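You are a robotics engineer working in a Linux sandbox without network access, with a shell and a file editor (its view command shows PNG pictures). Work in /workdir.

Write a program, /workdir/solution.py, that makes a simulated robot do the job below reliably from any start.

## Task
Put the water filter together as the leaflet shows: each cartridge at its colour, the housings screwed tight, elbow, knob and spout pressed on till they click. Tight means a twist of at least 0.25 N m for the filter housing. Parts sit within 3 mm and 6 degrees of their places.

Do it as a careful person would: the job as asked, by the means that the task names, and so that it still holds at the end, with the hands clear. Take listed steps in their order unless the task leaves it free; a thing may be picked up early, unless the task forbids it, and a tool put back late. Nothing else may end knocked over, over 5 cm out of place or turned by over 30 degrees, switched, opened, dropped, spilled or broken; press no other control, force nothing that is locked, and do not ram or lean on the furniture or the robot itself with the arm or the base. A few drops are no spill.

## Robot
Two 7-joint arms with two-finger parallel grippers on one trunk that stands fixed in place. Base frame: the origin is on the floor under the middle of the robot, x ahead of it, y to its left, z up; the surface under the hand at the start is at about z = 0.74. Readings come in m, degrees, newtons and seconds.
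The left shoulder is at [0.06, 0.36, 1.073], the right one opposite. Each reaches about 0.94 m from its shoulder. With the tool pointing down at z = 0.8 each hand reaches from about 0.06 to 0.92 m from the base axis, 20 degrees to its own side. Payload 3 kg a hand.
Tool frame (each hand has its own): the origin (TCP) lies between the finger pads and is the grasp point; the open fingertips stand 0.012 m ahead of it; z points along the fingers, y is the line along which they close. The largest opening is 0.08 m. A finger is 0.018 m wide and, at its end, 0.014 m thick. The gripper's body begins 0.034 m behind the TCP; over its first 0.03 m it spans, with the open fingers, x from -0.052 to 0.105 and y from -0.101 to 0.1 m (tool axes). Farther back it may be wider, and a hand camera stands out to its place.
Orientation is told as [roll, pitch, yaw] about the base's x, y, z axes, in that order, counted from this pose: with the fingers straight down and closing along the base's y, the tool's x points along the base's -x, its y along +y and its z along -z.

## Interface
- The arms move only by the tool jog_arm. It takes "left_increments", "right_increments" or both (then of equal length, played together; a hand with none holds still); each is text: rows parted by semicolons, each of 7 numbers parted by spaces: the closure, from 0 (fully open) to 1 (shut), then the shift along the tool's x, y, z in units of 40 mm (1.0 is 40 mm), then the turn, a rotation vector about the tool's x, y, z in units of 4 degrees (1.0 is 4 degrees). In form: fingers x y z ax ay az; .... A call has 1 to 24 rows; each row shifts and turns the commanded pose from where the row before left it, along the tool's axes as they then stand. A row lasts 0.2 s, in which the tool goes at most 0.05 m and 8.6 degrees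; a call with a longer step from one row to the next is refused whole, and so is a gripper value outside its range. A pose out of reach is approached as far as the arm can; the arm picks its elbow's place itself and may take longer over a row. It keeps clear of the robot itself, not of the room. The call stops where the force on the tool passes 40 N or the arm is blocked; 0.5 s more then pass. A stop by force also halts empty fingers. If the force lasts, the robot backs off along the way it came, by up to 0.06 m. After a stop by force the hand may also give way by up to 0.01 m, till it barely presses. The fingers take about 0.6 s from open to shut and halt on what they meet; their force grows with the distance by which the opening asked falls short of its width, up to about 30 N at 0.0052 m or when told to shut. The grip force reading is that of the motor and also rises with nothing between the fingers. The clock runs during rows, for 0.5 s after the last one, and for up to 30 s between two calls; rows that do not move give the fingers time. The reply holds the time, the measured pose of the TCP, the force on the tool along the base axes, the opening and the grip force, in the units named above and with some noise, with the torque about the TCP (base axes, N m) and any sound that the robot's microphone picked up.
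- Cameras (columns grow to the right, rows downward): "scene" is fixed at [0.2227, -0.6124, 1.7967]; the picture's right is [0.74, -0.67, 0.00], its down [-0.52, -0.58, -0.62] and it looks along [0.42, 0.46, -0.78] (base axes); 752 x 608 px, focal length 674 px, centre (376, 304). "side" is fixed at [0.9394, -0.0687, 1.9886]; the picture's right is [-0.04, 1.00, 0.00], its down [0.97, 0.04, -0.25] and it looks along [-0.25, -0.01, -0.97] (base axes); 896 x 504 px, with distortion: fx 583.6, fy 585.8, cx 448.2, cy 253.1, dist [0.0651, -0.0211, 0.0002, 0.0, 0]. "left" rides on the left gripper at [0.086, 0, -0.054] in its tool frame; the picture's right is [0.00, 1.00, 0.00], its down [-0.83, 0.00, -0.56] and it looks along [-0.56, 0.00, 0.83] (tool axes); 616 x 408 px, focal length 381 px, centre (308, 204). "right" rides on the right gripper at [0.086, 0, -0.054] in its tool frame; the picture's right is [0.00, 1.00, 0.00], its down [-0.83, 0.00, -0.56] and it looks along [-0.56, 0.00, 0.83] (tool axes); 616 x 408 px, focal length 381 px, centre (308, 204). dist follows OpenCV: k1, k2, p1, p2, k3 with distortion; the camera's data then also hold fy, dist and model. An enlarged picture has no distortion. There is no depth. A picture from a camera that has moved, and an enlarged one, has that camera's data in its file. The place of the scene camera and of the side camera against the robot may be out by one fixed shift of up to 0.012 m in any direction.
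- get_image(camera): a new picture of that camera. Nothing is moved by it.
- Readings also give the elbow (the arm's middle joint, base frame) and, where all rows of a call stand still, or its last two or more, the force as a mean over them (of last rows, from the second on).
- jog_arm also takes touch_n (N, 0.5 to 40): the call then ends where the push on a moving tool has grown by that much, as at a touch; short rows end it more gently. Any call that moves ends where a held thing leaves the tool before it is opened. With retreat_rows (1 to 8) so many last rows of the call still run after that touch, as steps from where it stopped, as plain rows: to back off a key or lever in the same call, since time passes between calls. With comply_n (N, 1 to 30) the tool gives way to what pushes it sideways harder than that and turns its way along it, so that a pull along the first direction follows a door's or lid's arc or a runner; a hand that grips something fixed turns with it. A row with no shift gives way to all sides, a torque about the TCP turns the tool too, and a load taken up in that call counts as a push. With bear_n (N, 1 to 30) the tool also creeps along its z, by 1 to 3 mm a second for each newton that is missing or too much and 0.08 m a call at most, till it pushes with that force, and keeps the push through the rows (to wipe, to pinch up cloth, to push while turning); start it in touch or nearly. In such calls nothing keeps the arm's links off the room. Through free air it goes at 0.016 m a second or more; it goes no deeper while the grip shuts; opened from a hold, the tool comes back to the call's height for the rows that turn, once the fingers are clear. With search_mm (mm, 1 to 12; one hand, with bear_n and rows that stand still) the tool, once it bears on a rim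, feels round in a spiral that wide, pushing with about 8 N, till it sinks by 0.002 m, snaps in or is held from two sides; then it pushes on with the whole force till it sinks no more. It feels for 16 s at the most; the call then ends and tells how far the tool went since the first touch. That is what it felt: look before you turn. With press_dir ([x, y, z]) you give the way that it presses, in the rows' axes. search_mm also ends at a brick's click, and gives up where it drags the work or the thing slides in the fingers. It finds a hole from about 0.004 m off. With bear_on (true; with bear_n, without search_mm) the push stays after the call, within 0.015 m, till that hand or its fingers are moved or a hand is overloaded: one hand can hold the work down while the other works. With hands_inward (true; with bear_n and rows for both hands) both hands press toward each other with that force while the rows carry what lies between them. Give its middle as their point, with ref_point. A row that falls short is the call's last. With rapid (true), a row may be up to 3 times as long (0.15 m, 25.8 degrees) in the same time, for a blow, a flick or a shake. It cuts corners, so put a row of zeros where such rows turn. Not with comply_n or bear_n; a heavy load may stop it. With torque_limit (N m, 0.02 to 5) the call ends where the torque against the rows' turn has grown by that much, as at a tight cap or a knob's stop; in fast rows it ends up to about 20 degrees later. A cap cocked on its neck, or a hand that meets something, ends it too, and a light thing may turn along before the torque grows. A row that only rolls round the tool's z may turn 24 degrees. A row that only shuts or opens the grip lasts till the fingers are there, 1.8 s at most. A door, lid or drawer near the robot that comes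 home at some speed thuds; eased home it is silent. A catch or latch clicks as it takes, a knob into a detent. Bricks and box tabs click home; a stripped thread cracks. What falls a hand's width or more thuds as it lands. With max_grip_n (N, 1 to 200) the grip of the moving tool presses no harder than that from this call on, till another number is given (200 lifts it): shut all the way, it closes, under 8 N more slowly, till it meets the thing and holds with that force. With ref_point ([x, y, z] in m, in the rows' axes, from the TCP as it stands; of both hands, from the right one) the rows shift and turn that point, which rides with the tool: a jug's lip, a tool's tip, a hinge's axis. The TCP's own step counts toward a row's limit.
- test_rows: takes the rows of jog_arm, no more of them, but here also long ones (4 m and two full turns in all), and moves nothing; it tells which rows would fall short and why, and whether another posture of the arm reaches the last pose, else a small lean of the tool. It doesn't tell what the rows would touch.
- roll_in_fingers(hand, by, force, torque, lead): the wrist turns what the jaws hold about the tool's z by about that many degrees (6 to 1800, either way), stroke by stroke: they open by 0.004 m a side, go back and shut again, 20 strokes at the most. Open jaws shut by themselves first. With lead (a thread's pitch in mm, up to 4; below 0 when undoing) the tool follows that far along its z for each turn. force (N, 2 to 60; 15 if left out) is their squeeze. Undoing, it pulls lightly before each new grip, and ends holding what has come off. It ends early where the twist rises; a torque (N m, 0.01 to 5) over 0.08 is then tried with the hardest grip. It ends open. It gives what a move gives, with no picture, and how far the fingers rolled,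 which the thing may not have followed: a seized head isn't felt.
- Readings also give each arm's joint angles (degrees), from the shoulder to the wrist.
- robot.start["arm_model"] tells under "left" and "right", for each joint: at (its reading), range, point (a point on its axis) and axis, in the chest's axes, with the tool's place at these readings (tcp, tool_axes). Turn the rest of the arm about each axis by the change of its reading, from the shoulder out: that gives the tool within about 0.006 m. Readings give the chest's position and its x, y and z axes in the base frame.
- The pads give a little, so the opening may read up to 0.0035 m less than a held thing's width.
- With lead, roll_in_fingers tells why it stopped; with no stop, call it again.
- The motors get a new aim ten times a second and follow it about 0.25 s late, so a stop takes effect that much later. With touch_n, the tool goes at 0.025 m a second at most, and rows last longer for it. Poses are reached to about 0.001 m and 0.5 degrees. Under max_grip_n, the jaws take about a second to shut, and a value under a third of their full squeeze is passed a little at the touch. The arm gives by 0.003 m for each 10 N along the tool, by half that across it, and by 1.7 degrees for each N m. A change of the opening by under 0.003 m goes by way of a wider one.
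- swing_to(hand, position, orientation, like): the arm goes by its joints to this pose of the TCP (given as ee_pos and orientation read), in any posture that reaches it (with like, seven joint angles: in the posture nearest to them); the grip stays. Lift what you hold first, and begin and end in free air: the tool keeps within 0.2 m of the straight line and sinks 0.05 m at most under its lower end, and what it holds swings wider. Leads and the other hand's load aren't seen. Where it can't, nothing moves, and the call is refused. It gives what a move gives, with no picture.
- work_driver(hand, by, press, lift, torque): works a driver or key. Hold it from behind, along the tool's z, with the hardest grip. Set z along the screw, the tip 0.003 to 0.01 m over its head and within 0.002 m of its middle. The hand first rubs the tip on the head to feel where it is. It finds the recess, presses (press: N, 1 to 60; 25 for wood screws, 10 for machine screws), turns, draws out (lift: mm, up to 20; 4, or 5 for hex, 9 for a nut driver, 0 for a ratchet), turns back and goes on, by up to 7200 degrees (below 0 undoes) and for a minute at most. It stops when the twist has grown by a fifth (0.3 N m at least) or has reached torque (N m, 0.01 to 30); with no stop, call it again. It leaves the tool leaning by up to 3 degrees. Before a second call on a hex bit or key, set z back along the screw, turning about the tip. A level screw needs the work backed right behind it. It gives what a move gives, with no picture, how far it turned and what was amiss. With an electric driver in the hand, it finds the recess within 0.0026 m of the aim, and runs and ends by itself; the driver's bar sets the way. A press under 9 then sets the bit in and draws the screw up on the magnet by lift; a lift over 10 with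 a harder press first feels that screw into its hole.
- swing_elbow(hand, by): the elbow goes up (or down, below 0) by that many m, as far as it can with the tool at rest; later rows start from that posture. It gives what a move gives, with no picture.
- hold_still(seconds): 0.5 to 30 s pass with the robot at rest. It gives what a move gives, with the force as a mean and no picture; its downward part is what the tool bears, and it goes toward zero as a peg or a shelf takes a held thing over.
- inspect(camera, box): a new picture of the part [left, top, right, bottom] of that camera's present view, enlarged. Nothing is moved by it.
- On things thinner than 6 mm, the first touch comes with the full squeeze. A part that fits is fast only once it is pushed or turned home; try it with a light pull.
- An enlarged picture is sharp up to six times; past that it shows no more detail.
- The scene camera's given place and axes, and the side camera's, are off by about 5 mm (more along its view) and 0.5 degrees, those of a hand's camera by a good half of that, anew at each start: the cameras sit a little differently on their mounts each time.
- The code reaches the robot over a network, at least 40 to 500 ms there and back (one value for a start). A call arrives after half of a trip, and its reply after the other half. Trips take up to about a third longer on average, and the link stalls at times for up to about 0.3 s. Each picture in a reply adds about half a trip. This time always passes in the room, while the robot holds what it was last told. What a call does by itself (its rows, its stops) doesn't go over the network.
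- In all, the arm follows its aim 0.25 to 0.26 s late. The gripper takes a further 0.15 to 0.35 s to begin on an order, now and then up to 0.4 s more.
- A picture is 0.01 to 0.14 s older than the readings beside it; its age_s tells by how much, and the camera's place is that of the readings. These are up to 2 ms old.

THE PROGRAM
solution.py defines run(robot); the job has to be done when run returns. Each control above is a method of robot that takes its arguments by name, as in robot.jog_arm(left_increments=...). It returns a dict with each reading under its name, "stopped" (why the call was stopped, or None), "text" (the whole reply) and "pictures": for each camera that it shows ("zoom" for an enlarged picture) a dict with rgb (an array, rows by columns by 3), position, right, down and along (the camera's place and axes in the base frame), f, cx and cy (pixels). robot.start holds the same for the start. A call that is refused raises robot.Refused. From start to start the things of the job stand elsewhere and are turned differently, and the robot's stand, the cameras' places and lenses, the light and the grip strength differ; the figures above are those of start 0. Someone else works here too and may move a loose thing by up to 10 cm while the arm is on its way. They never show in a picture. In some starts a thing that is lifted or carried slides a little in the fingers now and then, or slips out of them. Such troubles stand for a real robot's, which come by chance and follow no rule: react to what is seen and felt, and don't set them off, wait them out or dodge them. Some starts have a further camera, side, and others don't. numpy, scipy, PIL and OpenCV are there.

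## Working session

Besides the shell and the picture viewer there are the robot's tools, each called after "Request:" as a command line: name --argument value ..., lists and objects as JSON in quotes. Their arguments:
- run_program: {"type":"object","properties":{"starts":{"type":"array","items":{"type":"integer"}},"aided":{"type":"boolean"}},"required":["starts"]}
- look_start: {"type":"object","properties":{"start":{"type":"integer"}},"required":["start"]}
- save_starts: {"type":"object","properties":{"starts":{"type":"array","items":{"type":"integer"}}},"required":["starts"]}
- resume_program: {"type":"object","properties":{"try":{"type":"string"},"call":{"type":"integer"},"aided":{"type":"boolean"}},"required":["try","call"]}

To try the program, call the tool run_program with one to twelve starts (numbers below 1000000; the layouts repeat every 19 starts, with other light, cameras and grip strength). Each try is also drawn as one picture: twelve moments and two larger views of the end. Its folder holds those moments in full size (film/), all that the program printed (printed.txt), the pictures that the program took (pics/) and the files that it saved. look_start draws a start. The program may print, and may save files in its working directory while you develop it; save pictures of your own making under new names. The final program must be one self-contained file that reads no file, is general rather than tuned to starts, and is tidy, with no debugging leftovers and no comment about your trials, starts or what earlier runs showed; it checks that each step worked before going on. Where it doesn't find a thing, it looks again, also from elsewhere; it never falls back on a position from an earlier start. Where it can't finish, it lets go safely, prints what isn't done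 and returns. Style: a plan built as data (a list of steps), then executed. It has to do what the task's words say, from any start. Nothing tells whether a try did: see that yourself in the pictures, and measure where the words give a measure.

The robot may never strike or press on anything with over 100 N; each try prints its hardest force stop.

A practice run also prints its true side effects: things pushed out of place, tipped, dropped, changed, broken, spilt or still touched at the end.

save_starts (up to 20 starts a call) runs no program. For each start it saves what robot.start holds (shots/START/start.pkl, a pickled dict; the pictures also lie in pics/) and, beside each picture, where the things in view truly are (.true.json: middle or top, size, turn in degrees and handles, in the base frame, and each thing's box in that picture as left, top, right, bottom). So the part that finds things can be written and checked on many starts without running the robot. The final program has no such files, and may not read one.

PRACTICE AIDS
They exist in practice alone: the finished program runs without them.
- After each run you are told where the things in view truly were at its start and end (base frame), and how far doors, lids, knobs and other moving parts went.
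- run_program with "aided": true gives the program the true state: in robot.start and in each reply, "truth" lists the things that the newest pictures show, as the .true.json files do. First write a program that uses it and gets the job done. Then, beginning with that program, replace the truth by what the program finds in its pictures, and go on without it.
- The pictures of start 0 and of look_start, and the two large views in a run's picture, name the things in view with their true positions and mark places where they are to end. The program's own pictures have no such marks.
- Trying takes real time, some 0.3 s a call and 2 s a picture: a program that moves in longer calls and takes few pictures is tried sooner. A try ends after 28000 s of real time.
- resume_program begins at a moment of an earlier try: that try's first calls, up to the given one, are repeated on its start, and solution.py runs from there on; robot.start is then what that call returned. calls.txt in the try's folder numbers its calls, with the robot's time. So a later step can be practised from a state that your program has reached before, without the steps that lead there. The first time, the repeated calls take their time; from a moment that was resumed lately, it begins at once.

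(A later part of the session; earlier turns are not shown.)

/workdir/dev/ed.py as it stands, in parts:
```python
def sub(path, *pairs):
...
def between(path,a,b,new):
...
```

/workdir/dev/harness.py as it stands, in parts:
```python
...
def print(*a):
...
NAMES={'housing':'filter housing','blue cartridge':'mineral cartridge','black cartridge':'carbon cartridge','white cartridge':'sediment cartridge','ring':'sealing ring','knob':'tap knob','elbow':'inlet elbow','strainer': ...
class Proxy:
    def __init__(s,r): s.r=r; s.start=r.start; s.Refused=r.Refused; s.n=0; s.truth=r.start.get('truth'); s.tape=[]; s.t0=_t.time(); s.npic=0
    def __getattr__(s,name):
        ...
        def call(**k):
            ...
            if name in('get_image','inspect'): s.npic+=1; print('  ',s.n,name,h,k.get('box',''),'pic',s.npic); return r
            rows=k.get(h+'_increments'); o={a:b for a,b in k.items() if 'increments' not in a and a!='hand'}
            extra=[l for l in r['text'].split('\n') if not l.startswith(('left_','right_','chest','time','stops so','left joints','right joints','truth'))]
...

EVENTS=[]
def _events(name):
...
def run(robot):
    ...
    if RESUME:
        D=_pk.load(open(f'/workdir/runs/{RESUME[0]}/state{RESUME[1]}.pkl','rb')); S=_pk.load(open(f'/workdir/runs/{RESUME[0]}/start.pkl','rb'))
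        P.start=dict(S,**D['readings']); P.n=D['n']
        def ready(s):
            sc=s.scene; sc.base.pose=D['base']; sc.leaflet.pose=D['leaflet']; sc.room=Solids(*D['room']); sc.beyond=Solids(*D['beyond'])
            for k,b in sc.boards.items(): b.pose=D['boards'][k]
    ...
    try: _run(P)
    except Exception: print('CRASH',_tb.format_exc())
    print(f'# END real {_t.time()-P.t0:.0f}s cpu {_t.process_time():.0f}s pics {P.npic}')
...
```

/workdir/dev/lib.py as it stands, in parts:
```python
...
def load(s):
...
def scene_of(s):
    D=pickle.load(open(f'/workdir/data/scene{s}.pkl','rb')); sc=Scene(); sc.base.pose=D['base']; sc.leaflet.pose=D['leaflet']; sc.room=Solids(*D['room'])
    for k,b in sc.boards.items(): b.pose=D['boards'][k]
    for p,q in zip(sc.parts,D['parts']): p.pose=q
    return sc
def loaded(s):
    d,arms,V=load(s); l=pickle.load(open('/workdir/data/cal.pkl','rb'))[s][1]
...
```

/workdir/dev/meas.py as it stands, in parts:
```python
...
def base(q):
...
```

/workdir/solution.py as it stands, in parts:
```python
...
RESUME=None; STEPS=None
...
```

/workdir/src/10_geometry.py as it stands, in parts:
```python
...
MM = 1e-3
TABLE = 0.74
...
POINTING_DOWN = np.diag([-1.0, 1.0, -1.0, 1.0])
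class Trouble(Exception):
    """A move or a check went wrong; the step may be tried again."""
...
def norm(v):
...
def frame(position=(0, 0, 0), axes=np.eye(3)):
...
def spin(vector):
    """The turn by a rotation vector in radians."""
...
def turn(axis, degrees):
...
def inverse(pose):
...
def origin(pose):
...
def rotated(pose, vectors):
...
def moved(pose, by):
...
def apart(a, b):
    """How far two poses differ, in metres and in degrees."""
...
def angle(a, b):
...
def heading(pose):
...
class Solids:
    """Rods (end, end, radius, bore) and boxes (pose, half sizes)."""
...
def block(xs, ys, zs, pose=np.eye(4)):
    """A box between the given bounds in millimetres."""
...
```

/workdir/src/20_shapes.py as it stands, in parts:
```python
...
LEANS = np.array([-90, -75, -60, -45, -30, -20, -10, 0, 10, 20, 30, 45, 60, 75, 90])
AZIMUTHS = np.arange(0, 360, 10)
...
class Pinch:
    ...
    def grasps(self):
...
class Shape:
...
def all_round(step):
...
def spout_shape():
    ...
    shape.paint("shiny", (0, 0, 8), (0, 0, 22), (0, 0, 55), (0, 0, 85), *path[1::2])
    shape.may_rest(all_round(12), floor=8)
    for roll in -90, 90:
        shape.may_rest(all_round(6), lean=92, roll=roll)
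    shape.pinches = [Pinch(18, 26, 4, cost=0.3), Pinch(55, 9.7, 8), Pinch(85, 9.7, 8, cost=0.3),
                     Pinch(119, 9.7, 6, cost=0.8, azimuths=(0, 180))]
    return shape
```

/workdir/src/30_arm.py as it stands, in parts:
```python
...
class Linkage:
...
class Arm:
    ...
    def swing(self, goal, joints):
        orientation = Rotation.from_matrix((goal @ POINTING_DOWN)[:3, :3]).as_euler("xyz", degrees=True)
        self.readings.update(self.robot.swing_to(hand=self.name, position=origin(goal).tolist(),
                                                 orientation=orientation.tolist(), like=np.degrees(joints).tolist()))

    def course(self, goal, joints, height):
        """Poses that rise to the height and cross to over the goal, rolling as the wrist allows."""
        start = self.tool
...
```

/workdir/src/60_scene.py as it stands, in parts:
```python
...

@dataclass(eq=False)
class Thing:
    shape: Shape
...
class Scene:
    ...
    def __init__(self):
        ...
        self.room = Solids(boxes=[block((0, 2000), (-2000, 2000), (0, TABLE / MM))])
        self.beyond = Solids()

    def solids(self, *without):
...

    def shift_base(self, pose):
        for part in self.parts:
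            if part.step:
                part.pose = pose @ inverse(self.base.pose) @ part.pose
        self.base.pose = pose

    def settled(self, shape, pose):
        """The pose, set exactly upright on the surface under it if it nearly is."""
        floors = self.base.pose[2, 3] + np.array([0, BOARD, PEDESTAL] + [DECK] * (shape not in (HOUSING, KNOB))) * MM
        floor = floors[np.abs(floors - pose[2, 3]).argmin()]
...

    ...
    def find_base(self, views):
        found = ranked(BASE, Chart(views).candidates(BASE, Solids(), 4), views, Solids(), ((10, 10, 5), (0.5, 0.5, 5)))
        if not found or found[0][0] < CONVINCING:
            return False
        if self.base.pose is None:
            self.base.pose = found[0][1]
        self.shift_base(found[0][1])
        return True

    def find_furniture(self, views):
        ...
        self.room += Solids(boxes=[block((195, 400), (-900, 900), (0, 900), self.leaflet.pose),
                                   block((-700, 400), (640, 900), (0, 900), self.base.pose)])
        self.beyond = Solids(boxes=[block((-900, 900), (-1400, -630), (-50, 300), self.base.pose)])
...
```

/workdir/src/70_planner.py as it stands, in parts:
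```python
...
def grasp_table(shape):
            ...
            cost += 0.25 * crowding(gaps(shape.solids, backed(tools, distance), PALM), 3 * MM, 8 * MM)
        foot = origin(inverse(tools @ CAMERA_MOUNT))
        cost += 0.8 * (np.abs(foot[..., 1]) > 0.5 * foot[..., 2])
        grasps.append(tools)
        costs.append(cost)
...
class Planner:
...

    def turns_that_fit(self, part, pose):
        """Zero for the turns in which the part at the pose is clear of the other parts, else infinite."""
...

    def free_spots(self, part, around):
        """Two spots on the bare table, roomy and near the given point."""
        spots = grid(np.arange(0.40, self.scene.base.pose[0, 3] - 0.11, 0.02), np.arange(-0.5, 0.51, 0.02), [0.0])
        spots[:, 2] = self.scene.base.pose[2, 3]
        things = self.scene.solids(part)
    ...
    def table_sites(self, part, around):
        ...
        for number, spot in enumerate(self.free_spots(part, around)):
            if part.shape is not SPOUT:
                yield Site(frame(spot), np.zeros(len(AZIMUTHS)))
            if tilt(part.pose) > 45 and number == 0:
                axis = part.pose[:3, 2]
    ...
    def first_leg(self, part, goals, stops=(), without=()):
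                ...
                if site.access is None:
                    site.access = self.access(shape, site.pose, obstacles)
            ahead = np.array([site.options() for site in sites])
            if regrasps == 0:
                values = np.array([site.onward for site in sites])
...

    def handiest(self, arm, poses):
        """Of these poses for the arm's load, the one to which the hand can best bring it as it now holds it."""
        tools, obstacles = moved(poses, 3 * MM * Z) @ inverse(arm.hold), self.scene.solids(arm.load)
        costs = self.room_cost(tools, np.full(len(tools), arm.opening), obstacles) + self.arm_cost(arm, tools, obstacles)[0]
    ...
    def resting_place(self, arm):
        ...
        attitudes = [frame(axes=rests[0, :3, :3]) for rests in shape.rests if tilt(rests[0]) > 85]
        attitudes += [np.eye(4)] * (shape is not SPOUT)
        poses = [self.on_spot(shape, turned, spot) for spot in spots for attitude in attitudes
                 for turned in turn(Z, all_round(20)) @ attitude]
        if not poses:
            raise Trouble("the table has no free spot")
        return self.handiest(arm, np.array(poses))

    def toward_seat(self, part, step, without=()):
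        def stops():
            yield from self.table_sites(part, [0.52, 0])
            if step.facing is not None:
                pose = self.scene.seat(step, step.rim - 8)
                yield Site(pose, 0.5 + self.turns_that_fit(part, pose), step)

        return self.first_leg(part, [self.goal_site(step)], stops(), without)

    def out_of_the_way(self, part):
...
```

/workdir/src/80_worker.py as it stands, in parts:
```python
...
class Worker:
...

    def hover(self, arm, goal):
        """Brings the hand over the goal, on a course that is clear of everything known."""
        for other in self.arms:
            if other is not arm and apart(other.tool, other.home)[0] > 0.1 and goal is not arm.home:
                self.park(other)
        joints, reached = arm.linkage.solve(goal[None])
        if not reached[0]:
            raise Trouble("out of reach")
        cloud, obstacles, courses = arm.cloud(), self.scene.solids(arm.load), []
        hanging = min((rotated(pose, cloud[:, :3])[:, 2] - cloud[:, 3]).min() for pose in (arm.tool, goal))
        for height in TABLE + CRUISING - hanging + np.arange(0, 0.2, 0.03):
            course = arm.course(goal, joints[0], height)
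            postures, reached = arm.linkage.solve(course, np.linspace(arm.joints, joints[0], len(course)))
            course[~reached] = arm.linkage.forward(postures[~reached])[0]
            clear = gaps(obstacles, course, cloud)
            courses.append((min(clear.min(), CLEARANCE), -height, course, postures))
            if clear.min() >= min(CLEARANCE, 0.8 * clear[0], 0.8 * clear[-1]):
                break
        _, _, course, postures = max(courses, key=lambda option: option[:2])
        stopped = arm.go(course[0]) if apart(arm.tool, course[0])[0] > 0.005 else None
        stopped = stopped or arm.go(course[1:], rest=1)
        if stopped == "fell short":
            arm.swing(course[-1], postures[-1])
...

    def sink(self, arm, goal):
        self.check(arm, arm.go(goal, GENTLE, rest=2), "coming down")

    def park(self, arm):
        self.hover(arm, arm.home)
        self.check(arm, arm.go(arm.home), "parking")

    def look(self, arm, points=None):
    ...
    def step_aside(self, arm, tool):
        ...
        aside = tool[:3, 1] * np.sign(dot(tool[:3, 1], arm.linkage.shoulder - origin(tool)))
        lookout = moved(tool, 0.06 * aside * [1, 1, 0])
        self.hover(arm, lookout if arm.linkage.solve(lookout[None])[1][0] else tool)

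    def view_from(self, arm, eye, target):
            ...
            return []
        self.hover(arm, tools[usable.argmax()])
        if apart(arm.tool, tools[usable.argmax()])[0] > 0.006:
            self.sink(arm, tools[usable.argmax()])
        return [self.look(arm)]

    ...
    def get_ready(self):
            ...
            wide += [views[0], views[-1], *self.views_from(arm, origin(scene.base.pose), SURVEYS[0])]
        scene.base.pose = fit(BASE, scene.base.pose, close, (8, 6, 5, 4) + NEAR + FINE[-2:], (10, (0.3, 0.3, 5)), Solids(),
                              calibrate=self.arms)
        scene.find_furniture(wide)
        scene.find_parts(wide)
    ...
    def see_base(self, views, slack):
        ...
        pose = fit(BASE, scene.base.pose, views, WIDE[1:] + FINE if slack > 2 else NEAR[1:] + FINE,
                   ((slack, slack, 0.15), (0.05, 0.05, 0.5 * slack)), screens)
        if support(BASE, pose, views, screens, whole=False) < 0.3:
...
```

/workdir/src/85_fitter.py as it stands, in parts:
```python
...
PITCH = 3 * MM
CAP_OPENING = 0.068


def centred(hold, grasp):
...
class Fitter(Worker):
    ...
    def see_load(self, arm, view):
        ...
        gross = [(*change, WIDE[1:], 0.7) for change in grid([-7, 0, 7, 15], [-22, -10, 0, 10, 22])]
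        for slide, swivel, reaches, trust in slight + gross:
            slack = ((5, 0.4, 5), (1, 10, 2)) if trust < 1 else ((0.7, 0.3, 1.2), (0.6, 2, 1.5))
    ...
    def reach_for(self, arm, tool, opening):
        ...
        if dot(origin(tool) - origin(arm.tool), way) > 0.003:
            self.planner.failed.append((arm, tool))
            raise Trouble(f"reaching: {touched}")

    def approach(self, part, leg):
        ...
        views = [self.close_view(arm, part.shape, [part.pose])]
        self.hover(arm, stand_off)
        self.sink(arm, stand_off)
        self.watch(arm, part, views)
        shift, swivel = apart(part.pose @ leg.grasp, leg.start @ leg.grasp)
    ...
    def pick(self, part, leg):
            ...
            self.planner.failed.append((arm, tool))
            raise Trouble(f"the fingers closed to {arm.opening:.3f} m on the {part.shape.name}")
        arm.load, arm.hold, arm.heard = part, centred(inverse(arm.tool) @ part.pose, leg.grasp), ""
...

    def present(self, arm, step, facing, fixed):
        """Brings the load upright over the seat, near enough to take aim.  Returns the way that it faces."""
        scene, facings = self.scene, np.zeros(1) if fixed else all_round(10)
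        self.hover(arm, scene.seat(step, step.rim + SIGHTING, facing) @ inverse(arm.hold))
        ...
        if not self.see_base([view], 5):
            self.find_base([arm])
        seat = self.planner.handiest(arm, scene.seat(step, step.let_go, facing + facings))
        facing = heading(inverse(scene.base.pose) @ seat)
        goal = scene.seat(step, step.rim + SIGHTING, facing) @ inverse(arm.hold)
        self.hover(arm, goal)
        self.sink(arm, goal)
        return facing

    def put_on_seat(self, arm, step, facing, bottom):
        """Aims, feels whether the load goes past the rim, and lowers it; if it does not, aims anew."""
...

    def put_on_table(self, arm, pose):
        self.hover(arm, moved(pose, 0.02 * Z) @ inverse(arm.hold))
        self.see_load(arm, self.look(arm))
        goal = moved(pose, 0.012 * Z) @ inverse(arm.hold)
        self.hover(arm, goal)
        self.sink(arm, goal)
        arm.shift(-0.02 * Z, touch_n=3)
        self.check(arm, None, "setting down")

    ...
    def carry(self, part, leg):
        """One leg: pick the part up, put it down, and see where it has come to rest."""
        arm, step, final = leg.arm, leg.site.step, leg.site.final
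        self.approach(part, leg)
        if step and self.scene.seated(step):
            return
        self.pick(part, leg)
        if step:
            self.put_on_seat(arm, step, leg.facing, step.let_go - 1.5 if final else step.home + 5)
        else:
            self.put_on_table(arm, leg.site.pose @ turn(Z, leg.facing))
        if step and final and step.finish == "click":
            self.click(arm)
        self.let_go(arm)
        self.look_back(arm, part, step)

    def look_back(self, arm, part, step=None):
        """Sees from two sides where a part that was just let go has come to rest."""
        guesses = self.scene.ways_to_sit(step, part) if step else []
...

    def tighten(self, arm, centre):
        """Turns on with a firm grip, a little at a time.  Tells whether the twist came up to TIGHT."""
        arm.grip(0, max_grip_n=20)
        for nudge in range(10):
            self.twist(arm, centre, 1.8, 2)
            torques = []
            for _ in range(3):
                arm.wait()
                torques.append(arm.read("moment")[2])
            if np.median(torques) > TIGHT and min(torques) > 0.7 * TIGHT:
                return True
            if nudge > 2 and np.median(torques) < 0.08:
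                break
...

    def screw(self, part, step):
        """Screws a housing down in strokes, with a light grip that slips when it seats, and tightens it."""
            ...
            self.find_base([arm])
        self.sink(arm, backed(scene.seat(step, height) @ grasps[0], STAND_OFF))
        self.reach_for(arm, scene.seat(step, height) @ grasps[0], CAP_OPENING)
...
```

```bash
cd /workdir; dev/sm 017_start9 8 | head -24; dev/sm 017_start2 5 6 | head -12; dev/sm 017_start3 8 | grep -v "load\|watch" | head -30; dev/sm 017_start11 6 7 | head
```

```text
673 STEP 8 housing screwed tight over the blue c at call 673 real 2049s cpu 77s
673 LEG housing [652.3 -349.5 767. ] tilt 90 -> home right p0 a-60 t31 r74/-60 c1.1
682 watch housing [664.2 -296. 768.5] err [-0.5 0.6 0.3] tilt 90.1/90
691 load housing dtool [21.7 0.1 29.2] [-0. 20.4 -0.1] sup 0.72 err [-8.4 15.9 0.3] tilt 20.2/0
694 load housing dtool [-1. 0.2 -1.8] [-0. -0.6 -0.1] sup 0.78 err [-11.1 22. -10.4] tilt 0.9/34
696 load housing dtool [-1. 0.1 -1.2] [-0. -0.6 -0.1] sup 0.70 err [-13.1 22.7 -11.3] tilt 1.2/37
698 load housing dtool [-0.1 0.1 0.1] [-0. -0. -0.] sup 0.69 err [-12.5 21.9 -12.1] tilt 1.6/38
700 w 0.0537 [the right tool went since the first touch: [0.0095,-0.0174,-0.0259],stoppe
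701 load housing dtool [0.1 -0. 0. ] [0. 0.1 0. ] sup 0.80 err [-11.8 22. -11.8] tilt 1.6/38
709 housing screwed tight over the blue c: the housing is not where it was
717 housing screwed tight over the blue c: no grasp reaches it where it was seen
731 housing screwed tight over the blue c: no grasp reaches it where it was seen
737 housing screwed tight over the blue c: no grasp reaches it where it was seen
743 housing screwed tight over the blue c: no grasp reaches it where it was seen
749 housing screwed tight over the blue c: no grasp reaches it where it was seen
755 housing screwed tight over the blue c: no grasp reaches it where it was seen
761 housing screwed tight over the blue c: no grasp reaches it where it was seen
767 housing screwed tight over the blue c: no grasp reaches it where it was seen
773 housing screwed tight over the blue c: no grasp reaches it where it was seen
779 housing screwed tight over the blue c: no grasp reaches it where it was seen
785 housing screwed tight over the blue c: no grasp reaches it where it was seen
791 housing screwed tight over the blue c: no grasp reaches it where it was seen
797 housing screwed tight over the blue c: no grasp reaches it where it was seen
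802 Not done: housing screwed tight over the blue c; strainer in the inlet; elbow clicked onto the inlet; knob clicked onto its stem; spout clicked on
223 STEP 5 blue c at its colour at call 223 real 522s cpu 61s
223 LEG blue c [635.9 436.9 795.9] tilt 0 -> home left p0 a0 t0 r90/-120 c0.0
229 watch blue c [636.3 436.6 748.5] err [0.3 0.6 1. ] tilt 0.1/0
236 w 0.0003 [r3 the held thing left the tool
236 blue c at its colour: the blue c slipped out
247 LEG blue c [636.1 437.1 796.1] tilt 0 -> home left p0 a0 t0 r90/-120 c0.0
253 watch blue c [636. 436.9 748.5] err [0. -0.1 1. ] tilt 0.0/0
263 load blue c dtool [0.3 0.3 0.2] [0.1 -0.1 0. ] sup 0.81 err [-0.2 -0. 0.2] tilt 0.3/0
266 load blue c dtool [0.2 0. 0.3] [-0. -0.2 0. ] sup 0.85 err [0.2 0.3 0.3] tilt 0.3/0
272 load blue c dtool [0.5 -0. -0.1] [0. 0.4 -0. ] sup 0.83 err [0.4 0. 0.4] tilt 0.5/0
281 watch blue c [695.4 44.6 774.5] err [0.5 0.6 1. ] tilt 0.1/0
281 carried blue c (array([0.6,0. ,33.8]),True)
674 STEP 8 housing screwed tight over the blue c at call 674 real 1772s cpu 122s
674 LEG housing [866.8 -439.7 769.4] tilt 91 -> home right p1 a-90 t20 r130/-68 c3.6
692 base False [0. 0. 0.] 1.90 sup 0.00 err [-0.8 1.8 17.5] tilt 0.1/0
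696 housing screwed tight over the blue c: the base is not to be seen
712 LEG housing [439.7 -41.8 768.2] tilt 90 -> home left p0 a-60 t31 r36/-128 c1.6
740 w 0.055 [the left tool went since the first touch: [-0.0056,-0.0102,-0.0127],stopped
750 w 0.055 [the left tool went since the first touch: [-0.0068,-0.0086,-0.0115],stopped
755 w 0.055 [the left tool went since the first touch: [-0.0064,-0.011,-0.0136],stopped 
757 housing screwed tight over the blue c: the housing does not go onto its seat
775 LEG housing [384. 88.1 768.2] tilt 91 -> home right p0 a-60 t32 r-137/-58 c1.2
776 w 0.0797 [the left forearm leant on something,up to 65 N,hardest press of base,trunk
776 housing screwed tight over the blue c: crossing: r7 the arm was blocked (forearm on something outside)
776 LEG housing [384. 88.1 768.2] tilt 91 -> home right p0 a-60 t32 r-137/-58 c1.2
777 w 0.0797 [the left forearm leant on something,up to 80 N,hardest press of base,trunk
777 housing screwed tight over the blue c: crossing: r2 the arm was blocked (forearm on something outside)
777 LEG housing [384. 88.1 768.2] tilt 91 -> home right p0 a-60 t32 r-137/-58 c1.2
778 w 0.0797 [the left forearm leant on something,up to 65 N,hardest press of base,trunk
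778 housing screwed tight over the blue c: crossing: r2 the arm was blocked
778 LEG housing [384. 88.1 768.2] tilt 91 -> home right p0 a-60 t32 r-137/-58 c1.2
800 base False [0. 0. 0.] 1.81 sup 0.00 err [-0.8 2. 17.5] tilt 0.1/0
806 base False [0. 0. 0.] 1.81 sup 0.00 err [-0.8 2. 17.5] tilt 0.1/0
808 base False [0. 0. 0.] 1.81 sup 0.00 err [-0.8 2. 17.5] tilt 0.1/0
814 w 0.0554 [the right tool went since the first touch: [-0.0019,0.0011,-0.0073],hardes
815 base False [0. 0. 0.] 1.81 sup 0.00 err [-0.8 2. 17.5] tilt 0.1/0
816 housing screwed tight over the blue c: drawing back: r2 TOUCH
834 LEG housing [406.8 -370.7 794.5] tilt 0 -> home right p0 a20 t20 r180/172 c0.1
866 w 0.0539 [the right tool went since the first touch: [0.0019,0.0015,-0.0061],hardest
875 carried housing (array([0.2,0.1,47.2]),True)
932 STEP 9 strainer in the inlet at call 932 real 2592s cpu 160s
932 LEG strainer [466. -235.8 754.6] tilt 0 -> home right p0 a-30 t30 r30/121 c0.8
285 STEP 6 housing screwed tight over the white c at call 285 real 743s cpu 65s
285 LEG housing [713.1 -354.2 802.3] tilt 0 -> home right p0 a-10 t10 r-0/-150 c0.0
289 housing screwed tight over the white c: things have been moved
295 LEG housing [691.3 -305.7 802.4] tilt 0 -> home right p0 a-10 t10 r0/-150 c0.0
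301 watch housing [690.6 -305.7 748.6] err [-0.4 1.3 0.4] tilt 0.0/0
311 load housing dtool [-0. 0.3 -0.5] [0.1 0.2 0.1] sup 0.51 err [0.1 -0.9 0.8] tilt 0.1/0
314 load housing dtool [-0. 0. -0.] [0.2 -0.2 0.2] sup 0.64 err [0.1 -1. 0.6] tilt 0.3/0
320 load housing dtool [0. -0. 0.2] [0.1 0.1 0.2] sup 0.70 err [-0.1 -1.2 -2.7] tilt 0.2/0
328 watch housing [746.7 64.3 787.7] err [1.1 0.1 -0.5] tilt 0.4/0
328 carried housing (array([0.4,0.4,47.2]),True)
```

```bash
cd /workdir; cat dev/exp.sh; cat > /tmp/e3.py <<'E'
def run(robot):
    np.set_printoptions(precision=1,suppress=True,linewidth=200)
    rd=dict(robot.start); arm=Arm(robot,'left',rd)
    def T(x,y,z,roll,lean=(0,0)): return frame([x,y,z])@spin(np.radians([*lean,0]))@turn(Z,roll)@POINTING_DOWN
    goals=[arm.home,T(.65,.25,.93,70),T(.65,.25,.93,-100),T(.65,.25,.93,-95),T(.66,.25,.93,-95),T(.745,-.1,.93,150,(0,-20)),T(.6,.43,.93,-160),T(.41,.19,.93,160),T(.745,-.02,.98,-40),T(.49,-.02,.93,4,(12,-29)),T(.74,-.1,1.0,-149,(30,-50)),arm.home]
    for g in goals:
        j,ok=arm.linkage.solve(g[None]); t=rd['time']; j0=arm.joints
        path=arm.linkage.forward(np.linspace(j0,j[0],20))[0]; sink=min(path[0,2,3],path[-1,2,3])-path[:,2,3].min()
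        try: arm.swing(g,j[0])
        except robot.Refused as e: print('REF',e); continue
        extra=[l for l in rd['text'].split('\n') if not l.startswith(('left_','right_','chest','time','stops so','left joints','right joints','truth'))]
        print(ok[0],f"dt {rd['time']-t:.1f} maxdj {np.degrees(np.abs(j[0]-j0)).max():.0f} dist {norm(origin(path[0]-path[-1])):.2f} sink {sink*1e3:.0f}",'err',(origin(arm.tool)-origin(g))*1e3,f'{apart(arm.tool,g)[1]:.1f}','dj',np.degrees(arm.joints-j[0]),rd['stopped'],extra)
E
dev/exp.sh /tmp/e3.py
```

```text
#!/bin/bash
# exp.sh FILE : library + experiment
cd /workdir; cat src/*.py $1 > solution.py
```

Request:
run_program --starts '[6]' --aided true

```text
start 6: the program ran to its end; ended at 30 s after 12 calls; force stops 0; side effects: none; picture: runs/018_start6/film.png
truly, at the start (base frame, m): sealing ring middle [0.616, 0.22, 0.76], turned 92.0 degrees; sediment cartridge middle [0.807, 0.386, 0.795], turned 85.0 degrees; sealing ring middle [0.711, 0.223, 0.76], turned 92.0 degrees; carbon cartridge middle [0.579, 0.376, 0.795], turned -91.0 degrees; sealing ring middle [0.806, 0.226, 0.76], turned 92.0 degrees; mineral cartridge middle [0.68, 0.366, 0.795], turned 167.0 degrees; thimble strainer middle [0.601, -0.46, 0.762], turned 24.0 degrees; filter housing middle [0.647, -0.372, 0.802], turned -99.0 degrees; filter housing middle [0.738, -0.535, 0.767], turned -168.0 degrees; filter housing middle [0.831, -0.428, 0.802], turned -166.0 degrees; inlet elbow middle [0.656, -0.256, 0.77], turned -158.0 degrees; tap knob middle [0.71, -0.237, 0.76], turned -79.0 degrees; swivel spout middle [0.854, -0.275, 0.758], turned -8.0 degrees; cartridge board middle [0.709, 0.278, 0.75], turned -88.0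 degrees; water filter base middle [0.717, -0.022, 0.768], turned -90.0 degrees; housing board middle [0.711, -0.327, 0.754], turned -82.0 degrees
truly, at the end (base frame, m): sealing ring middle [0.616, 0.22, 0.76], turned 92.0 degrees; sediment cartridge middle [0.807, 0.386, 0.795], turned 85.0 degrees; sealing ring middle [0.711, 0.223, 0.76], turned 92.0 degrees; carbon cartridge middle [0.579, 0.376, 0.795], turned -91.0 degrees; sealing ring middle [0.806, 0.226, 0.76], turned 92.0 degrees; mineral cartridge middle [0.68, 0.366, 0.795], turned 167.0 degrees; thimble strainer middle [0.601, -0.46, 0.762], turned 24.0 degrees; filter housing middle [0.647, -0.372, 0.802], turned -99.0 degrees; filter housing middle [0.738, -0.535, 0.767], turned -168.0 degrees; filter housing middle [0.831, -0.428, 0.802], turned -166.0 degrees; inlet elbow middle [0.656, -0.256, 0.77], turned -158.0 degrees; tap knob middle [0.71, -0.237, 0.76], turned -79.0 degrees; swivel spout middle [0.854, -0.275, 0.758], turned -8.0 degrees; housing board middle [0.711, -0.327, 0.754], turned -82.0 degrees
True dt 2.8 maxdj 71 dist 0.43 sink 0 err [0.2 0.3 0.6] 0.2 dj [ 0.3  0.1 -0.1 -0.2 -0.3  0.   0.4] None []
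True dt 2.9 maxdj 88 dist 0.39 sink 0 err [ 0.  -0.4  0.4] 0.2 dj [-1.5 -0.   1.5 -0.1 -0.3  0.1  0.1] None []
True dt 4.8 maxdj 170 dist 0.00 sink 0 err [ 0.  -0.3 -0.1] 0.1 dj [-1.7  0.1  1.9 -0.2 -0.9  0.2  0.8] None []
True dt 0.9 maxdj 4 dist 0.00 sink 0 err [ 0.  -0.5  0. ] 0.2 dj [-1.1  0.1  1.2 -0.2 -0.6  0.2  0.5] None []
True dt 0.8 maxdj 2 dist 0.01 sink 0 err [ 0.1  0.  -0.1] 0.2 dj [-1.2  0.1  1.2 -0.2 -0.6  0.3  0.4] None []
True dt 2.7 maxdj 82 dist 0.36 sink 0 err [ 0.2 -0.7  0.2] 0.2 dj [-1.1  0.   1.8 -0.1 -1.9  0.2  0.8] None []
True dt 2.8 maxdj 65 dist 0.55 sink 0 err [ 0.   0.6 -0.4] 0.3 dj [ 0.2  0.1 -0.2 -0.2  0.2  0.3 -0.3] None []
True dt 1.8 maxdj 33 dist 0.31 sink 0 err [-0.3 -0.3 -0.1] 0.3 dj [ 0.2 -0.1 -0.1  0.2 -0.2 -0.3  0.3] None []
True dt 4.6 maxdj 163 dist 0.40 sink 0 err [-0.2  0.  -0.2] 0.3 dj [ 0.1  0.3 -0.2 -0.6  0.4  0.4 -0.3] None []
True dt 3.1 maxdj 101 dist 0.26 sink 0 err [-0.3  0.1 -0.1] 0.4 dj [ 1.4 -0.1 -1.5  0.2  0.1 -0.5  0.2] None []
REF it found no way there; nothing moved
True dt 3.2 maxdj 98 dist 0.48 sink 0 err [-0.2  0.   0. ] 0.2 dj [ 0.3 -0.1 -0.1  0.  -0.3 -0.1  0.4] None []
```

```bash
cd /workdir; python - <<'E'
import pickle,numpy as np,cv2
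ims=[]
for s in range(0,19):
    try: st=pickle.load(open(f'shots/{s}/start.pkl','rb'))
    except Exception as e: print(s,e); continue
    ims.append(cv2.resize(np.asarray(st['pictures']['scene']['rgb'])[300:608,330:752],None,fx=.55,fy=.55,interpolation=cv2.INTER_AREA))
ims+=[ims[0]*0]*(20-len(ims))
cv2.imwrite('view/a.png',np.vstack([np.hstack(ims[i:i+5]) for i in range(0,20,5)])[...,::-1])
E
```

```text
(no output)
```

View /workdir/view/a.png

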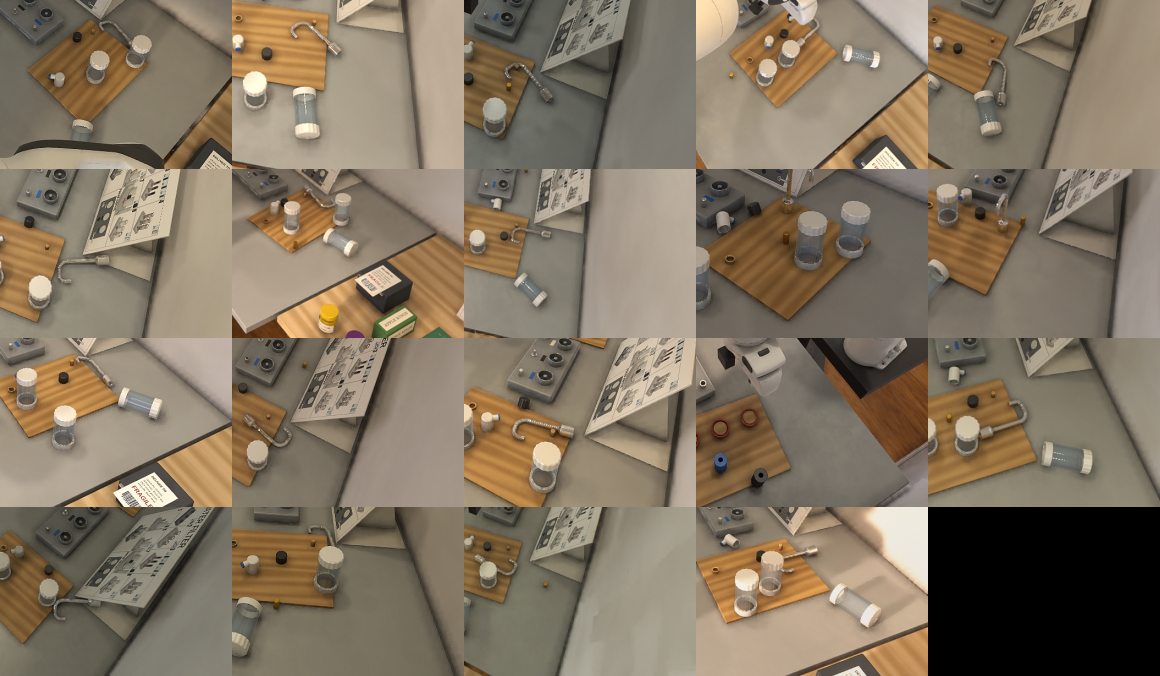

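```bash
cd /workdir/dev; export OMP_NUM_THREADS=1; cat > /tmp/p3.py <<'E'
import sys; sys.path.insert(0,'/workdir/dev')
from ed import *
between('30_arm.py',"\n    def course(self",None,"")
between('80_worker.py',"    def hover(self, arm, goal):","    def sink(",'''    def hover(self, arm, goal):
        """Brings the hand over the goal: up, then across by its joints, high enough to clear all that is known."""
        for other in self.arms:
            if other is not arm and apart(other.tool, other.home)[0] > 0.1 and goal is not arm.home:
                self.park(other)
        postures = np.array([arm.joints, arm.linkage.solve(goal[None])[0][0]])
        cloud, obstacles, ends, courses = arm.cloud(), self.scene.solids(arm.load), np.array([arm.tool, goal]), []
        hanging = (rotated(ends, cloud[:, :3])[..., 2] - cloud[:, 3]).min()
        for height in TABLE + CRUISING - hanging + np.arange(0, 0.2, 0.03):
            ends[:, 2, 3] = np.maximum(ends[:, 2, 3], height)
            postures, reached = arm.linkage.solve(ends, postures)
            course = arm.linkage.forward(np.linspace(*postures, 24))[0]
            clear = gaps(obstacles, course, cloud)
            courses.append((min(clear.min(), CLEARANCE), -height, np.where(reached[:, None, None], ends, course[[0, -1]]), postures[1]))
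            if clear.min() >= min(CLEARANCE, 0.8 * clear[0], 0.8 * clear[-1]):
                break
        _, _, (over_here, over_there), posture = max(courses, key=lambda option: option[:2])
        if apart(arm.tool, over_here)[0] > 0.008:
            self.check(arm, arm.go(over_here, 0.03), "rising")
        self.check(arm, arm.swing(over_there, posture), "crossing")

''')
sub('30_arm.py',("""        self.readings.update(self.robot.swing_to(hand=self.name, position=origin(goal).tolist(),
                                                 orientation=orientation.tolist(), like=np.degrees(joints).tolist()))
""","""        self.readings.update(self.robot.swing_to(hand=self.name, position=origin(goal).tolist(),
                                                 orientation=orientation.tolist(), like=np.degrees(joints).tolist()))
        return self.readings["stopped"]
"""))
sub('80_worker.py',
("""        self.hover(arm, arm.home)
        self.check(arm, arm.go(arm.home), "parking")
""","""        self.hover(arm, arm.home)
"""),
("""        scene.base.pose = fit(BASE, scene.base.pose, close, (8, 6, 5, 4) + NEAR + FINE[-2:], (10, (0.3, 0.3, 5)), Solids(),
                              calibrate=self.arms)
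""","""        pose = fit(BASE, scene.base.pose, close, (8, 6, 5, 4) + NEAR + FINE[-2:], (10, (0.1, 0.1, 5)), Solids(),
                   calibrate=self.arms)
        scene.table = pose[2, 3]
        scene.shift_base(pose)
"""),
("""                   ((slack, slack, 0.15), (0.05, 0.05, 0.5 * slack)), screens)""","""                   ((slack, slack, 0.05), (0.02, 0.02, 0.5 * slack)), screens)"""),
("""        self.hover(arm, lookout if arm.linkage.solve(lookout[None])[1][0] else tool)""","""        self.hover(arm, lookout)"""),
("""        lookout = moved(tool, 0.06 * aside * [1, 1, 0])
        self.hover(arm, lookout)""","""        self.hover(arm, moved(tool, 0.06 * aside * [1, 1, 0]))"""))
sub('60_scene.py',
("""        self.beyond = Solids()
""","""        self.beyond, self.table = Solids(), TABLE
"""),
("""    def shift_base(self, pose):
""","""    def shift_base(self, pose):
        \"\"\"Sets the base down flat on the table at the pose, and with it the parts that it bears.\"\"\"
        pose = frame([*pose[:2, 3], self.table]) @ turn(Z, heading(pose))
"""),
("floors = self.base.pose[2, 3] + np.array","floors = self.table + np.array"),
("""        found = ranked(BASE, Chart(views).candidates(BASE, Solids(), 4), views, Solids(), ((10, 10, 5), (0.5, 0.5, 5)))
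        if not found or found[0][0] < CONVINCING:
            return False
        if self.base.pose is None:
            self.base.pose = found[0][1]
        self.shift_base(found[0][1])
""","""        found = ranked(BASE, Chart(views).candidates(BASE, Solids(), 4), views, Solids(), ((10, 10, 2), (0.5, 0.5, 5)))
        if not found or found[0][0] < CONVINCING:
            return False
        self.shift_base(found[0][1])
"""),
("""        \"\"\"The leaflet behind the base, the walls by it, and the board on either side.\"\"\"""","""        \"\"\"The leaflet behind the base, the walls by it, the laden side table, and the board on either side.\"\"\""""),
("""                                   block((-700, 400), (640, 900), (0, 900), self.base.pose)])""","""                                   block((-700, 400), (640, 900), (0, 900), self.base.pose),
                                   block((-400, 400), (-1200, -660), (0, 120), self.base.pose)])"""))
sub('70_planner.py',
("spots[:, 2] = self.scene.base.pose[2, 3]","spots[:, 2] = self.scene.table"),
("""        foot = origin(inverse(tools @ CAMERA_MOUNT))
        cost += 0.8 * (np.abs(foot[..., 1]) > 0.5 * foot[..., 2])
""",""),
("""@dataclass(eq=False)
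class Site:""","""def blindness(grasps):
    \"\"\"From 0 to 1: how far the hand's camera fails to see the part's foot, or sees it only end on.\"\"\"
    camera = grasps @ CAMERA_MOUNT
    foot = origin(inverse(camera))
    outside = ramp(np.abs(foot[..., 1]) / np.maximum(foot[..., 2], MM), 0.4, 0.55)
    return np.maximum(outside, ramp(angle(origin(camera), Z), 22, 10))


@dataclass(eq=False)
class Site:"""),
("""                    site.access = self.access(shape, site.pose, obstacles)
""","""                    site.access = self.access(shape, site.pose, obstacles)
                    site.access += blindness(grasps) * (2 * REGRASP_COST if site.step else 0.3)
"""),
("""    def handiest(self, arm, poses):""","""    def handiest(self, arm, poses, short=3 * MM):"""),
("moved(poses, 3 * MM * Z) @ inverse(arm.hold)","moved(poses, short * Z) @ inverse(arm.hold)"),
("return self.handiest(arm, np.array(poses))","return self.handiest(arm, np.array(poses), short=8 * MM)"),
("""            if part.shape is not SPOUT:
                yield Site(frame(spot), np.zeros(len(AZIMUTHS)))
""","""            yield Site(frame(spot), np.zeros(len(AZIMUTHS)))
"""),
("""        attitudes += [np.eye(4)] * (shape is not SPOUT)
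        poses = [self.on_spot(shape, turned, spot) for spot in spots for attitude in attitudes
""","""        poses = [self.on_spot(shape, turned, spot) for spot in spots for attitude in [np.eye(4), *attitudes]
"""),
("""        def stops():
            yield from self.table_sites(part, [0.52, 0])
            if step.facing is not None:
                pose = self.scene.seat(step, step.rim - 8)
                yield Site(pose, 0.5 + self.turns_that_fit(part, pose), step)

        return self.first_leg(part, [self.goal_site(step)], stops(), without)
""","""        return self.first_leg(part, [self.goal_site(step)], self.table_sites(part, [0.52, 0]), without)
"""))
between('70_planner.py',"    def turns_that_fit(","    def free_spots(","")
sub('20_shapes.py',("""    shape.pinches = [Pinch(18, 26, 4, cost=0.3), Pinch(55, 9.7, 8), Pinch(85, 9.7, 8, cost=0.3),
                     Pinch(119, 9.7, 6, cost=0.8, azimuths=(0, 180))]""","""    shape.pinches = [Pinch(18, 26, 3), Pinch(50, 9.7, 3), Pinch(75, 9.7, 4.5, cost=0.2), Pinch(100, 9.7, 6.5, cost=0.8),
                     Pinch(119, 9.7, 4, cost=0.5, azimuths=(0, 180))]"""),
("    shape.may_rest(all_round(12), floor=8)\n","    shape.may_rest(all_round(12))\n"))
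sub('85_fitter.py',
("""        for slide, swivel, reaches, trust in slight + gross:""","""        for slide, swivel, reaches, trust in slight + gross * int(blindness(inverse(arm.hold)) < 0.6):"""),
("""            self.find_base([arm])
        seat =""","""            self.find_base([other for other in self.arms if other is not arm])
        seat ="""),
("CAP_OPENING = 0.068\n","""CAP_OPENING = 0.068
GROPING = [rotated(turn(Z, bearing), radius * MM * X) for radius, step in ((1.1, 60), (2.2, 40)) for bearing in all_round(step)]
"""),
("""        arm.shift(-0.02 * Z, touch_n=3)
""","""        arm.shift(-0.028 * Z, touch_n=3)
"""),
("""        goal = moved(pose, 0.012 * Z) @ inverse(arm.hold)""","""        goal = moved(pose, 0.015 * Z) @ inverse(arm.hold)"""),
("""self.put_on_seat(arm, step, leg.facing, step.let_go - 1.5 if final else step.home + 5)""","""self.put_on_seat(arm, step, leg.facing)"""),
("        arm, step, final = leg.arm, leg.site.step, leg.site.final\n","        arm, step = leg.arm, leg.site.step\n"),
("if step and final and step.finish","if step and step.finish"),
("""        self.approach(part, leg)
        if step and self.scene.seated(step):
            return
""","""        self.planner.failed.append((arm, leg.start @ leg.grasp))
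        self.approach(part, leg)
        if step and self.scene.seated(step):
            return
"""),
("""        self.let_go(arm)
        self.look_back(arm, part, step)

    def look_back""","""        self.let_go(arm)
        self.look_back(arm, part, step)
        self.planner.failed.pop()

    def look_back"""),
("""            self.planner.failed.append((arm, tool))
            raise Trouble(f"reaching""","""            raise Trouble(f"reaching"""),
("""            self.planner.failed.append((arm, tool))
            raise Trouble(f"the fingers""","""            raise Trouble(f"the fingers"""))
between('85_fitter.py',"    def put_on_seat(","    def put_on_table(",'''    def feel_in(self, arm, step, aim):
        """Lowers the load at the aim and, while it meets the rim, at points round it.  Tells whether it went in."""
        touched = arm.steer(aim, Z, origin(arm.hold), touch_n=4) or arm.shift(-6.5 * MM * Z, rest=1, touch_n=3)
        for offset in GROPING:
            self.check(arm, None, "lowering")
            if not touched or "snap" in arm.heard or self.scene.misfit(arm.load, step)[2] < step.rim - 3:
                return True
            caught = arm.go(moved(aim, offset + (arm.tool[2, 3] - aim[2, 3] + 2.5 * MM) * Z), rest=1, touch_n=7)
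            touched = not caught and arm.shift(-6 * MM * Z, rest=1, touch_n=3)
        return False

    def put_on_seat(self, arm, step, facing):
        """Aims the load at its seat, feels it past the rim and lowers it; if it does not go in straight, aims anew."""
        scene = self.scene
        for _ in range(3):
            facing = self.present(arm, step, facing)
            self.sight(arm, step)
            if self.feel_in(arm, step, scene.seat(step, step.rim + 2, facing) @ inverse(arm.hold)):
                if step.shape is RING:
                    self.sight(arm, step)
                _, lean, height = scene.misfit(arm.load, step)
                if lean < 7:
                    arm.shift(min(step.let_go - 1.5 - height, 0) * MM * Z, touch_n=4)
                    return self.check(arm, None, "lowering")
            self.check(arm, arm.shift(SIGHTING * MM * Z, touch_n=10), "drawing back")
        raise Trouble(f"the {step.shape.name} does not go onto its seat")

''')
sub('85_fitter.py',
("""    def present(self, arm, step, facing, fixed):""","""    def present(self, arm, step, facing):"""),
("np.zeros(1) if fixed else all_round(10)","all_round(10) if step.facing is None else np.zeros(1)"),
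("""        facing = heading(inverse(scene.base.pose) @ seat)
        goal = scene.seat(step, step.rim + SIGHTING, facing) @ inverse(arm.hold)
        self.hover(arm, goal)
        self.sink(arm, goal)
        return facing
""","""        facing = heading(inverse(scene.base.pose) @ seat)
        self.travel(arm, scene.seat(step, step.rim + SIGHTING, facing) @ inverse(arm.hold))
        return facing
"""),
("""        goal = moved(pose, 0.015 * Z) @ inverse(arm.hold)
        self.hover(arm, goal)
        self.sink(arm, goal)
""","""        self.travel(arm, moved(pose, 0.015 * Z) @ inverse(arm.hold))
"""),
("""        self.hover(arm, stand_off)
        self.sink(arm, stand_off)
""","""        self.travel(arm, stand_off)
"""))
between('85_fitter.py',"    def tighten(","    def screw(",'''    def tighten(self, arm, centre):
        """Turns on with a firm grip, a little at a time.  Tells whether the twist came up to TIGHT."""
        arm.grip(0, max_grip_n=20)
        torques = [0]
        while len(torques) < 5 or len(torques) < 14 and max(torques[-2:]) > 0.1:
            self.twist(arm, centre, 1.8 if torques[-1] < 1.3 * TIGHT else 0.6, 2)
            torques.append(arm.read("moment")[2])
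            if sum(torques[-3:]) > 3 * TIGHT:
                return True
        return False

''')
sub('80_worker.py',
("""    def sink(self, arm, goal):
        self.check(arm, arm.go(goal, GENTLE, rest=2), "coming down")
""","""    def travel(self, arm, goal):
        self.hover(arm, goal)
        if apart(arm.tool, goal)[0] > 0.003:
            self.check(arm, arm.go(goal, GENTLE, rest=2), "coming down")
"""),
("""        self.hover(arm, tools[usable.argmax()])
        if apart(arm.tool, tools[usable.argmax()])[0] > 0.006:
            self.sink(arm, tools[usable.argmax()])
""","""        self.travel(arm, tools[usable.argmax()])
"""))
sub('85_fitter.py',("        self.sink(arm, backed(scene.seat(step, height) @ grasps[0], STAND_OFF))","        self.travel(arm, backed(scene.seat(step, height) @ grasps[0], STAND_OFF))"))
sub('/workdir/dev/harness.py',
("""            s.n+=1
""","""            s.n+=1
            if _t.time()-s.t0>LIMIT or s.troubles>TROUBLES: raise RuntimeError('harness limit')
"""),
("s.npic=0","s.npic=0; s.troubles=0"),
("class Proxy:","LIMIT=3000; TROUBLES=9\nclass Proxy:"),
("EVENTS=[]","""def _att(s,name,action):
    try: return action()
    except (Trouble,s.robot.Refused) as t:
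        s.robot.troubles+=1; print(f"{name[:12]}..{name[-12:]}: {str(t).replace('the force on the tool changed by as much as was asked','TOUCH').split(';')[0][:100]}")
Fitter.attempt=_att
EVENTS=[]"""),
("except Exception: print('CRASH',_tb.format_exc())","except Exception: print('CRASH',_tb.format_exc()[-(500 if 'harness limit' not in _tb.format_exc() else 28):])"),
("o={a:b for a,b in k.items() if 'increments' not in a and a!='hand'}","o={a:b for a,b in k.items() if 'increments' not in a and a not in('hand','position','orientation','like')}"),
("D=_pk.load(open(f'/workdir/runs/{RESUME[0]}","D=_pk.load(open(f'/workdir/runs/{RESUME[0]}"),
("sc=s.scene; sc.base.pose=D['base'];","sc=s.scene; sc.base.pose=D['base']; sc.table=D['base'][2,3];"))
sub('lib.py'.join(['/workdir/dev/','']),("sc=Scene(); sc.base.pose=D['base'];","sc=Scene(); sc.base.pose=D['base']; sc.table=D['base'][2,3];"),("        sc.base.pose=D['base']; sc.leaflet","        sc.base.pose=D['base']; sc.table=D['base'][2,3]; sc.leaflet"),
("    for p,q in zip(sc.parts,D['parts']): p.pose=q\n","    for p,q in zip(sc.parts,D['parts']): p.pose=q\n    sc.room+=Solids(boxes=[block((-400, 400), (-1200, -660), (0, 120), sc.base.pose)])\n"))
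E
python /tmp/p3.py; cd ..; ./build.sh; cd dev; cat > /tmp/b.py <<'E'
import sys; sys.path.insert(0,'/workdir/dev')
from lib import *
print(LEANS)
for sh in RING,CARTRIDGES['blue'],HOUSING,STRAINER,ELBOW,KNOB,SPOUT:
    G,W,O=grasp_table(sh); b=blindness(G[:,0]).reshape(-1,len(LEANS)); f=np.isfinite(O).any(1).reshape(-1,len(LEANS))
    for k in range(len(b)): print(sh.name[:6],k,' '.join(f'{v:3.1f}' if ok else ' - ' for v,ok in zip(b[k],f[k])))
E
python /tmp/b.py; grep "LEG knob" ../runs/017_start3/log.txt | head -1; grep -h "^# LEG" ../runs/017_start{2,3,5,6,9,11}/log.txt | awk '{print $3}' | sort | uniq -c | head -0; ls ../runs/017_start11/state*
```

```text
[-90 -75 -60 -45 -30 -20 -10   0  10  20  30  45  60  75  90]
ring 0 0.0 0.2 1.0 1.0 0.0 0.0 0.0 0.0 0.0 0.0 0.0 0.0 0.0 0.0 0.0
ring 1 0.0 0.0 1.0 1.0 0.0 0.0 0.0 0.0 0.0 0.0 0.0 0.0 0.0 0.0 0.0
blue c 0 1.0 1.0 1.0 1.0 0.5 0.1 0.0 0.0 0.0 0.0 0.0 0.0 0.1 0.5 0.5
blue c 1 1.0 1.0 1.0  -   -   -   -   -   -   -   -   -  0.0 0.0 0.0
housin 0 1.0 1.0 1.0 1.0 0.7 0.3 0.0 0.0 0.0 0.0 0.0 0.7 1.0 1.0 1.0
housin 1 1.0 1.0  -   -   -   -   -   -   -   -   -   -   -  0.0 0.0
strain 0 0.7 0.4 1.0 1.0 0.1 0.0 0.0 0.0 0.0 0.0 0.0 0.0 0.0 0.0 0.0
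strain 1 0.4 0.3 1.0 1.0 0.2 0.0 0.0 0.0 0.0 0.0 0.0 0.0 0.0 0.0 0.0
elbow 0 1.0 0.6 1.0 1.0 0.1 0.0 0.0 0.0 0.0 0.0 0.0 0.0 0.0 0.0 0.0
elbow 1 0.5 0.4 1.0 1.0 0.0 0.0 0.0 0.0 0.0 0.0 0.0 0.0 0.0 0.0 0.0
elbow 2 1.0 0.7 1.0 1.0 0.2 0.0 0.0 0.0 0.0 0.0 0.0 0.0 0.0 0.0 0.0
elbow 3 1.0 0.7 1.0 1.0 0.2 0.0 0.0 0.0 0.0 0.0 0.0 0.0 0.0 0.0 0.0
knob 0 0.6 0.4 1.0 1.0 0.0 0.0 0.0 0.0 0.0 0.0 0.0 0.0 0.0 0.0 0.0
spout 0 0.7 0.5  -   -   -   -   -   -   -   -   -   -  0.0 0.0 0.0
spout 1 1.0 0.9 1.0 1.0  -   -   -   -   -   -   -   -  0.0 0.0 0.0
spout 2 1.0 1.0 1.0 1.0 0.6  -   -   -   -   -   -   -  0.0 0.3 0.2
spout 3 1.0 1.0 1.0 1.0 0.8 0.3 0.0  -  0.0 0.0 0.0 0.8 1.0 1.0 1.0
spout 4 1.0 1.0 1.0 1.0 0.8 0.4 0.1 0.0 0.0 0.0 0.4 1.0 1.0 1.0 1.0
# LEG knob [ 712.6 -220.4  760.4] tilt 0 -> home right p0 a30 t30 r170/11 c1.5
../runs/017_start11/state0.pkl
../runs/017_start11/state1.pkl
../runs/017_start11/state10.pkl
../runs/017_start11/state11.pkl
../runs/017_start11/state12.pkl
../runs/017_start11/state2.pkl
../runs/017_start11/state3.pkl
../runs/017_start11/state4.pkl
../runs/017_start11/state5.pkl
../runs/017_start11/state6.pkl
../runs/017_start11/state7.pkl
../runs/017_start11/state8.pkl
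../runs/017_start11/state9.pkl
```

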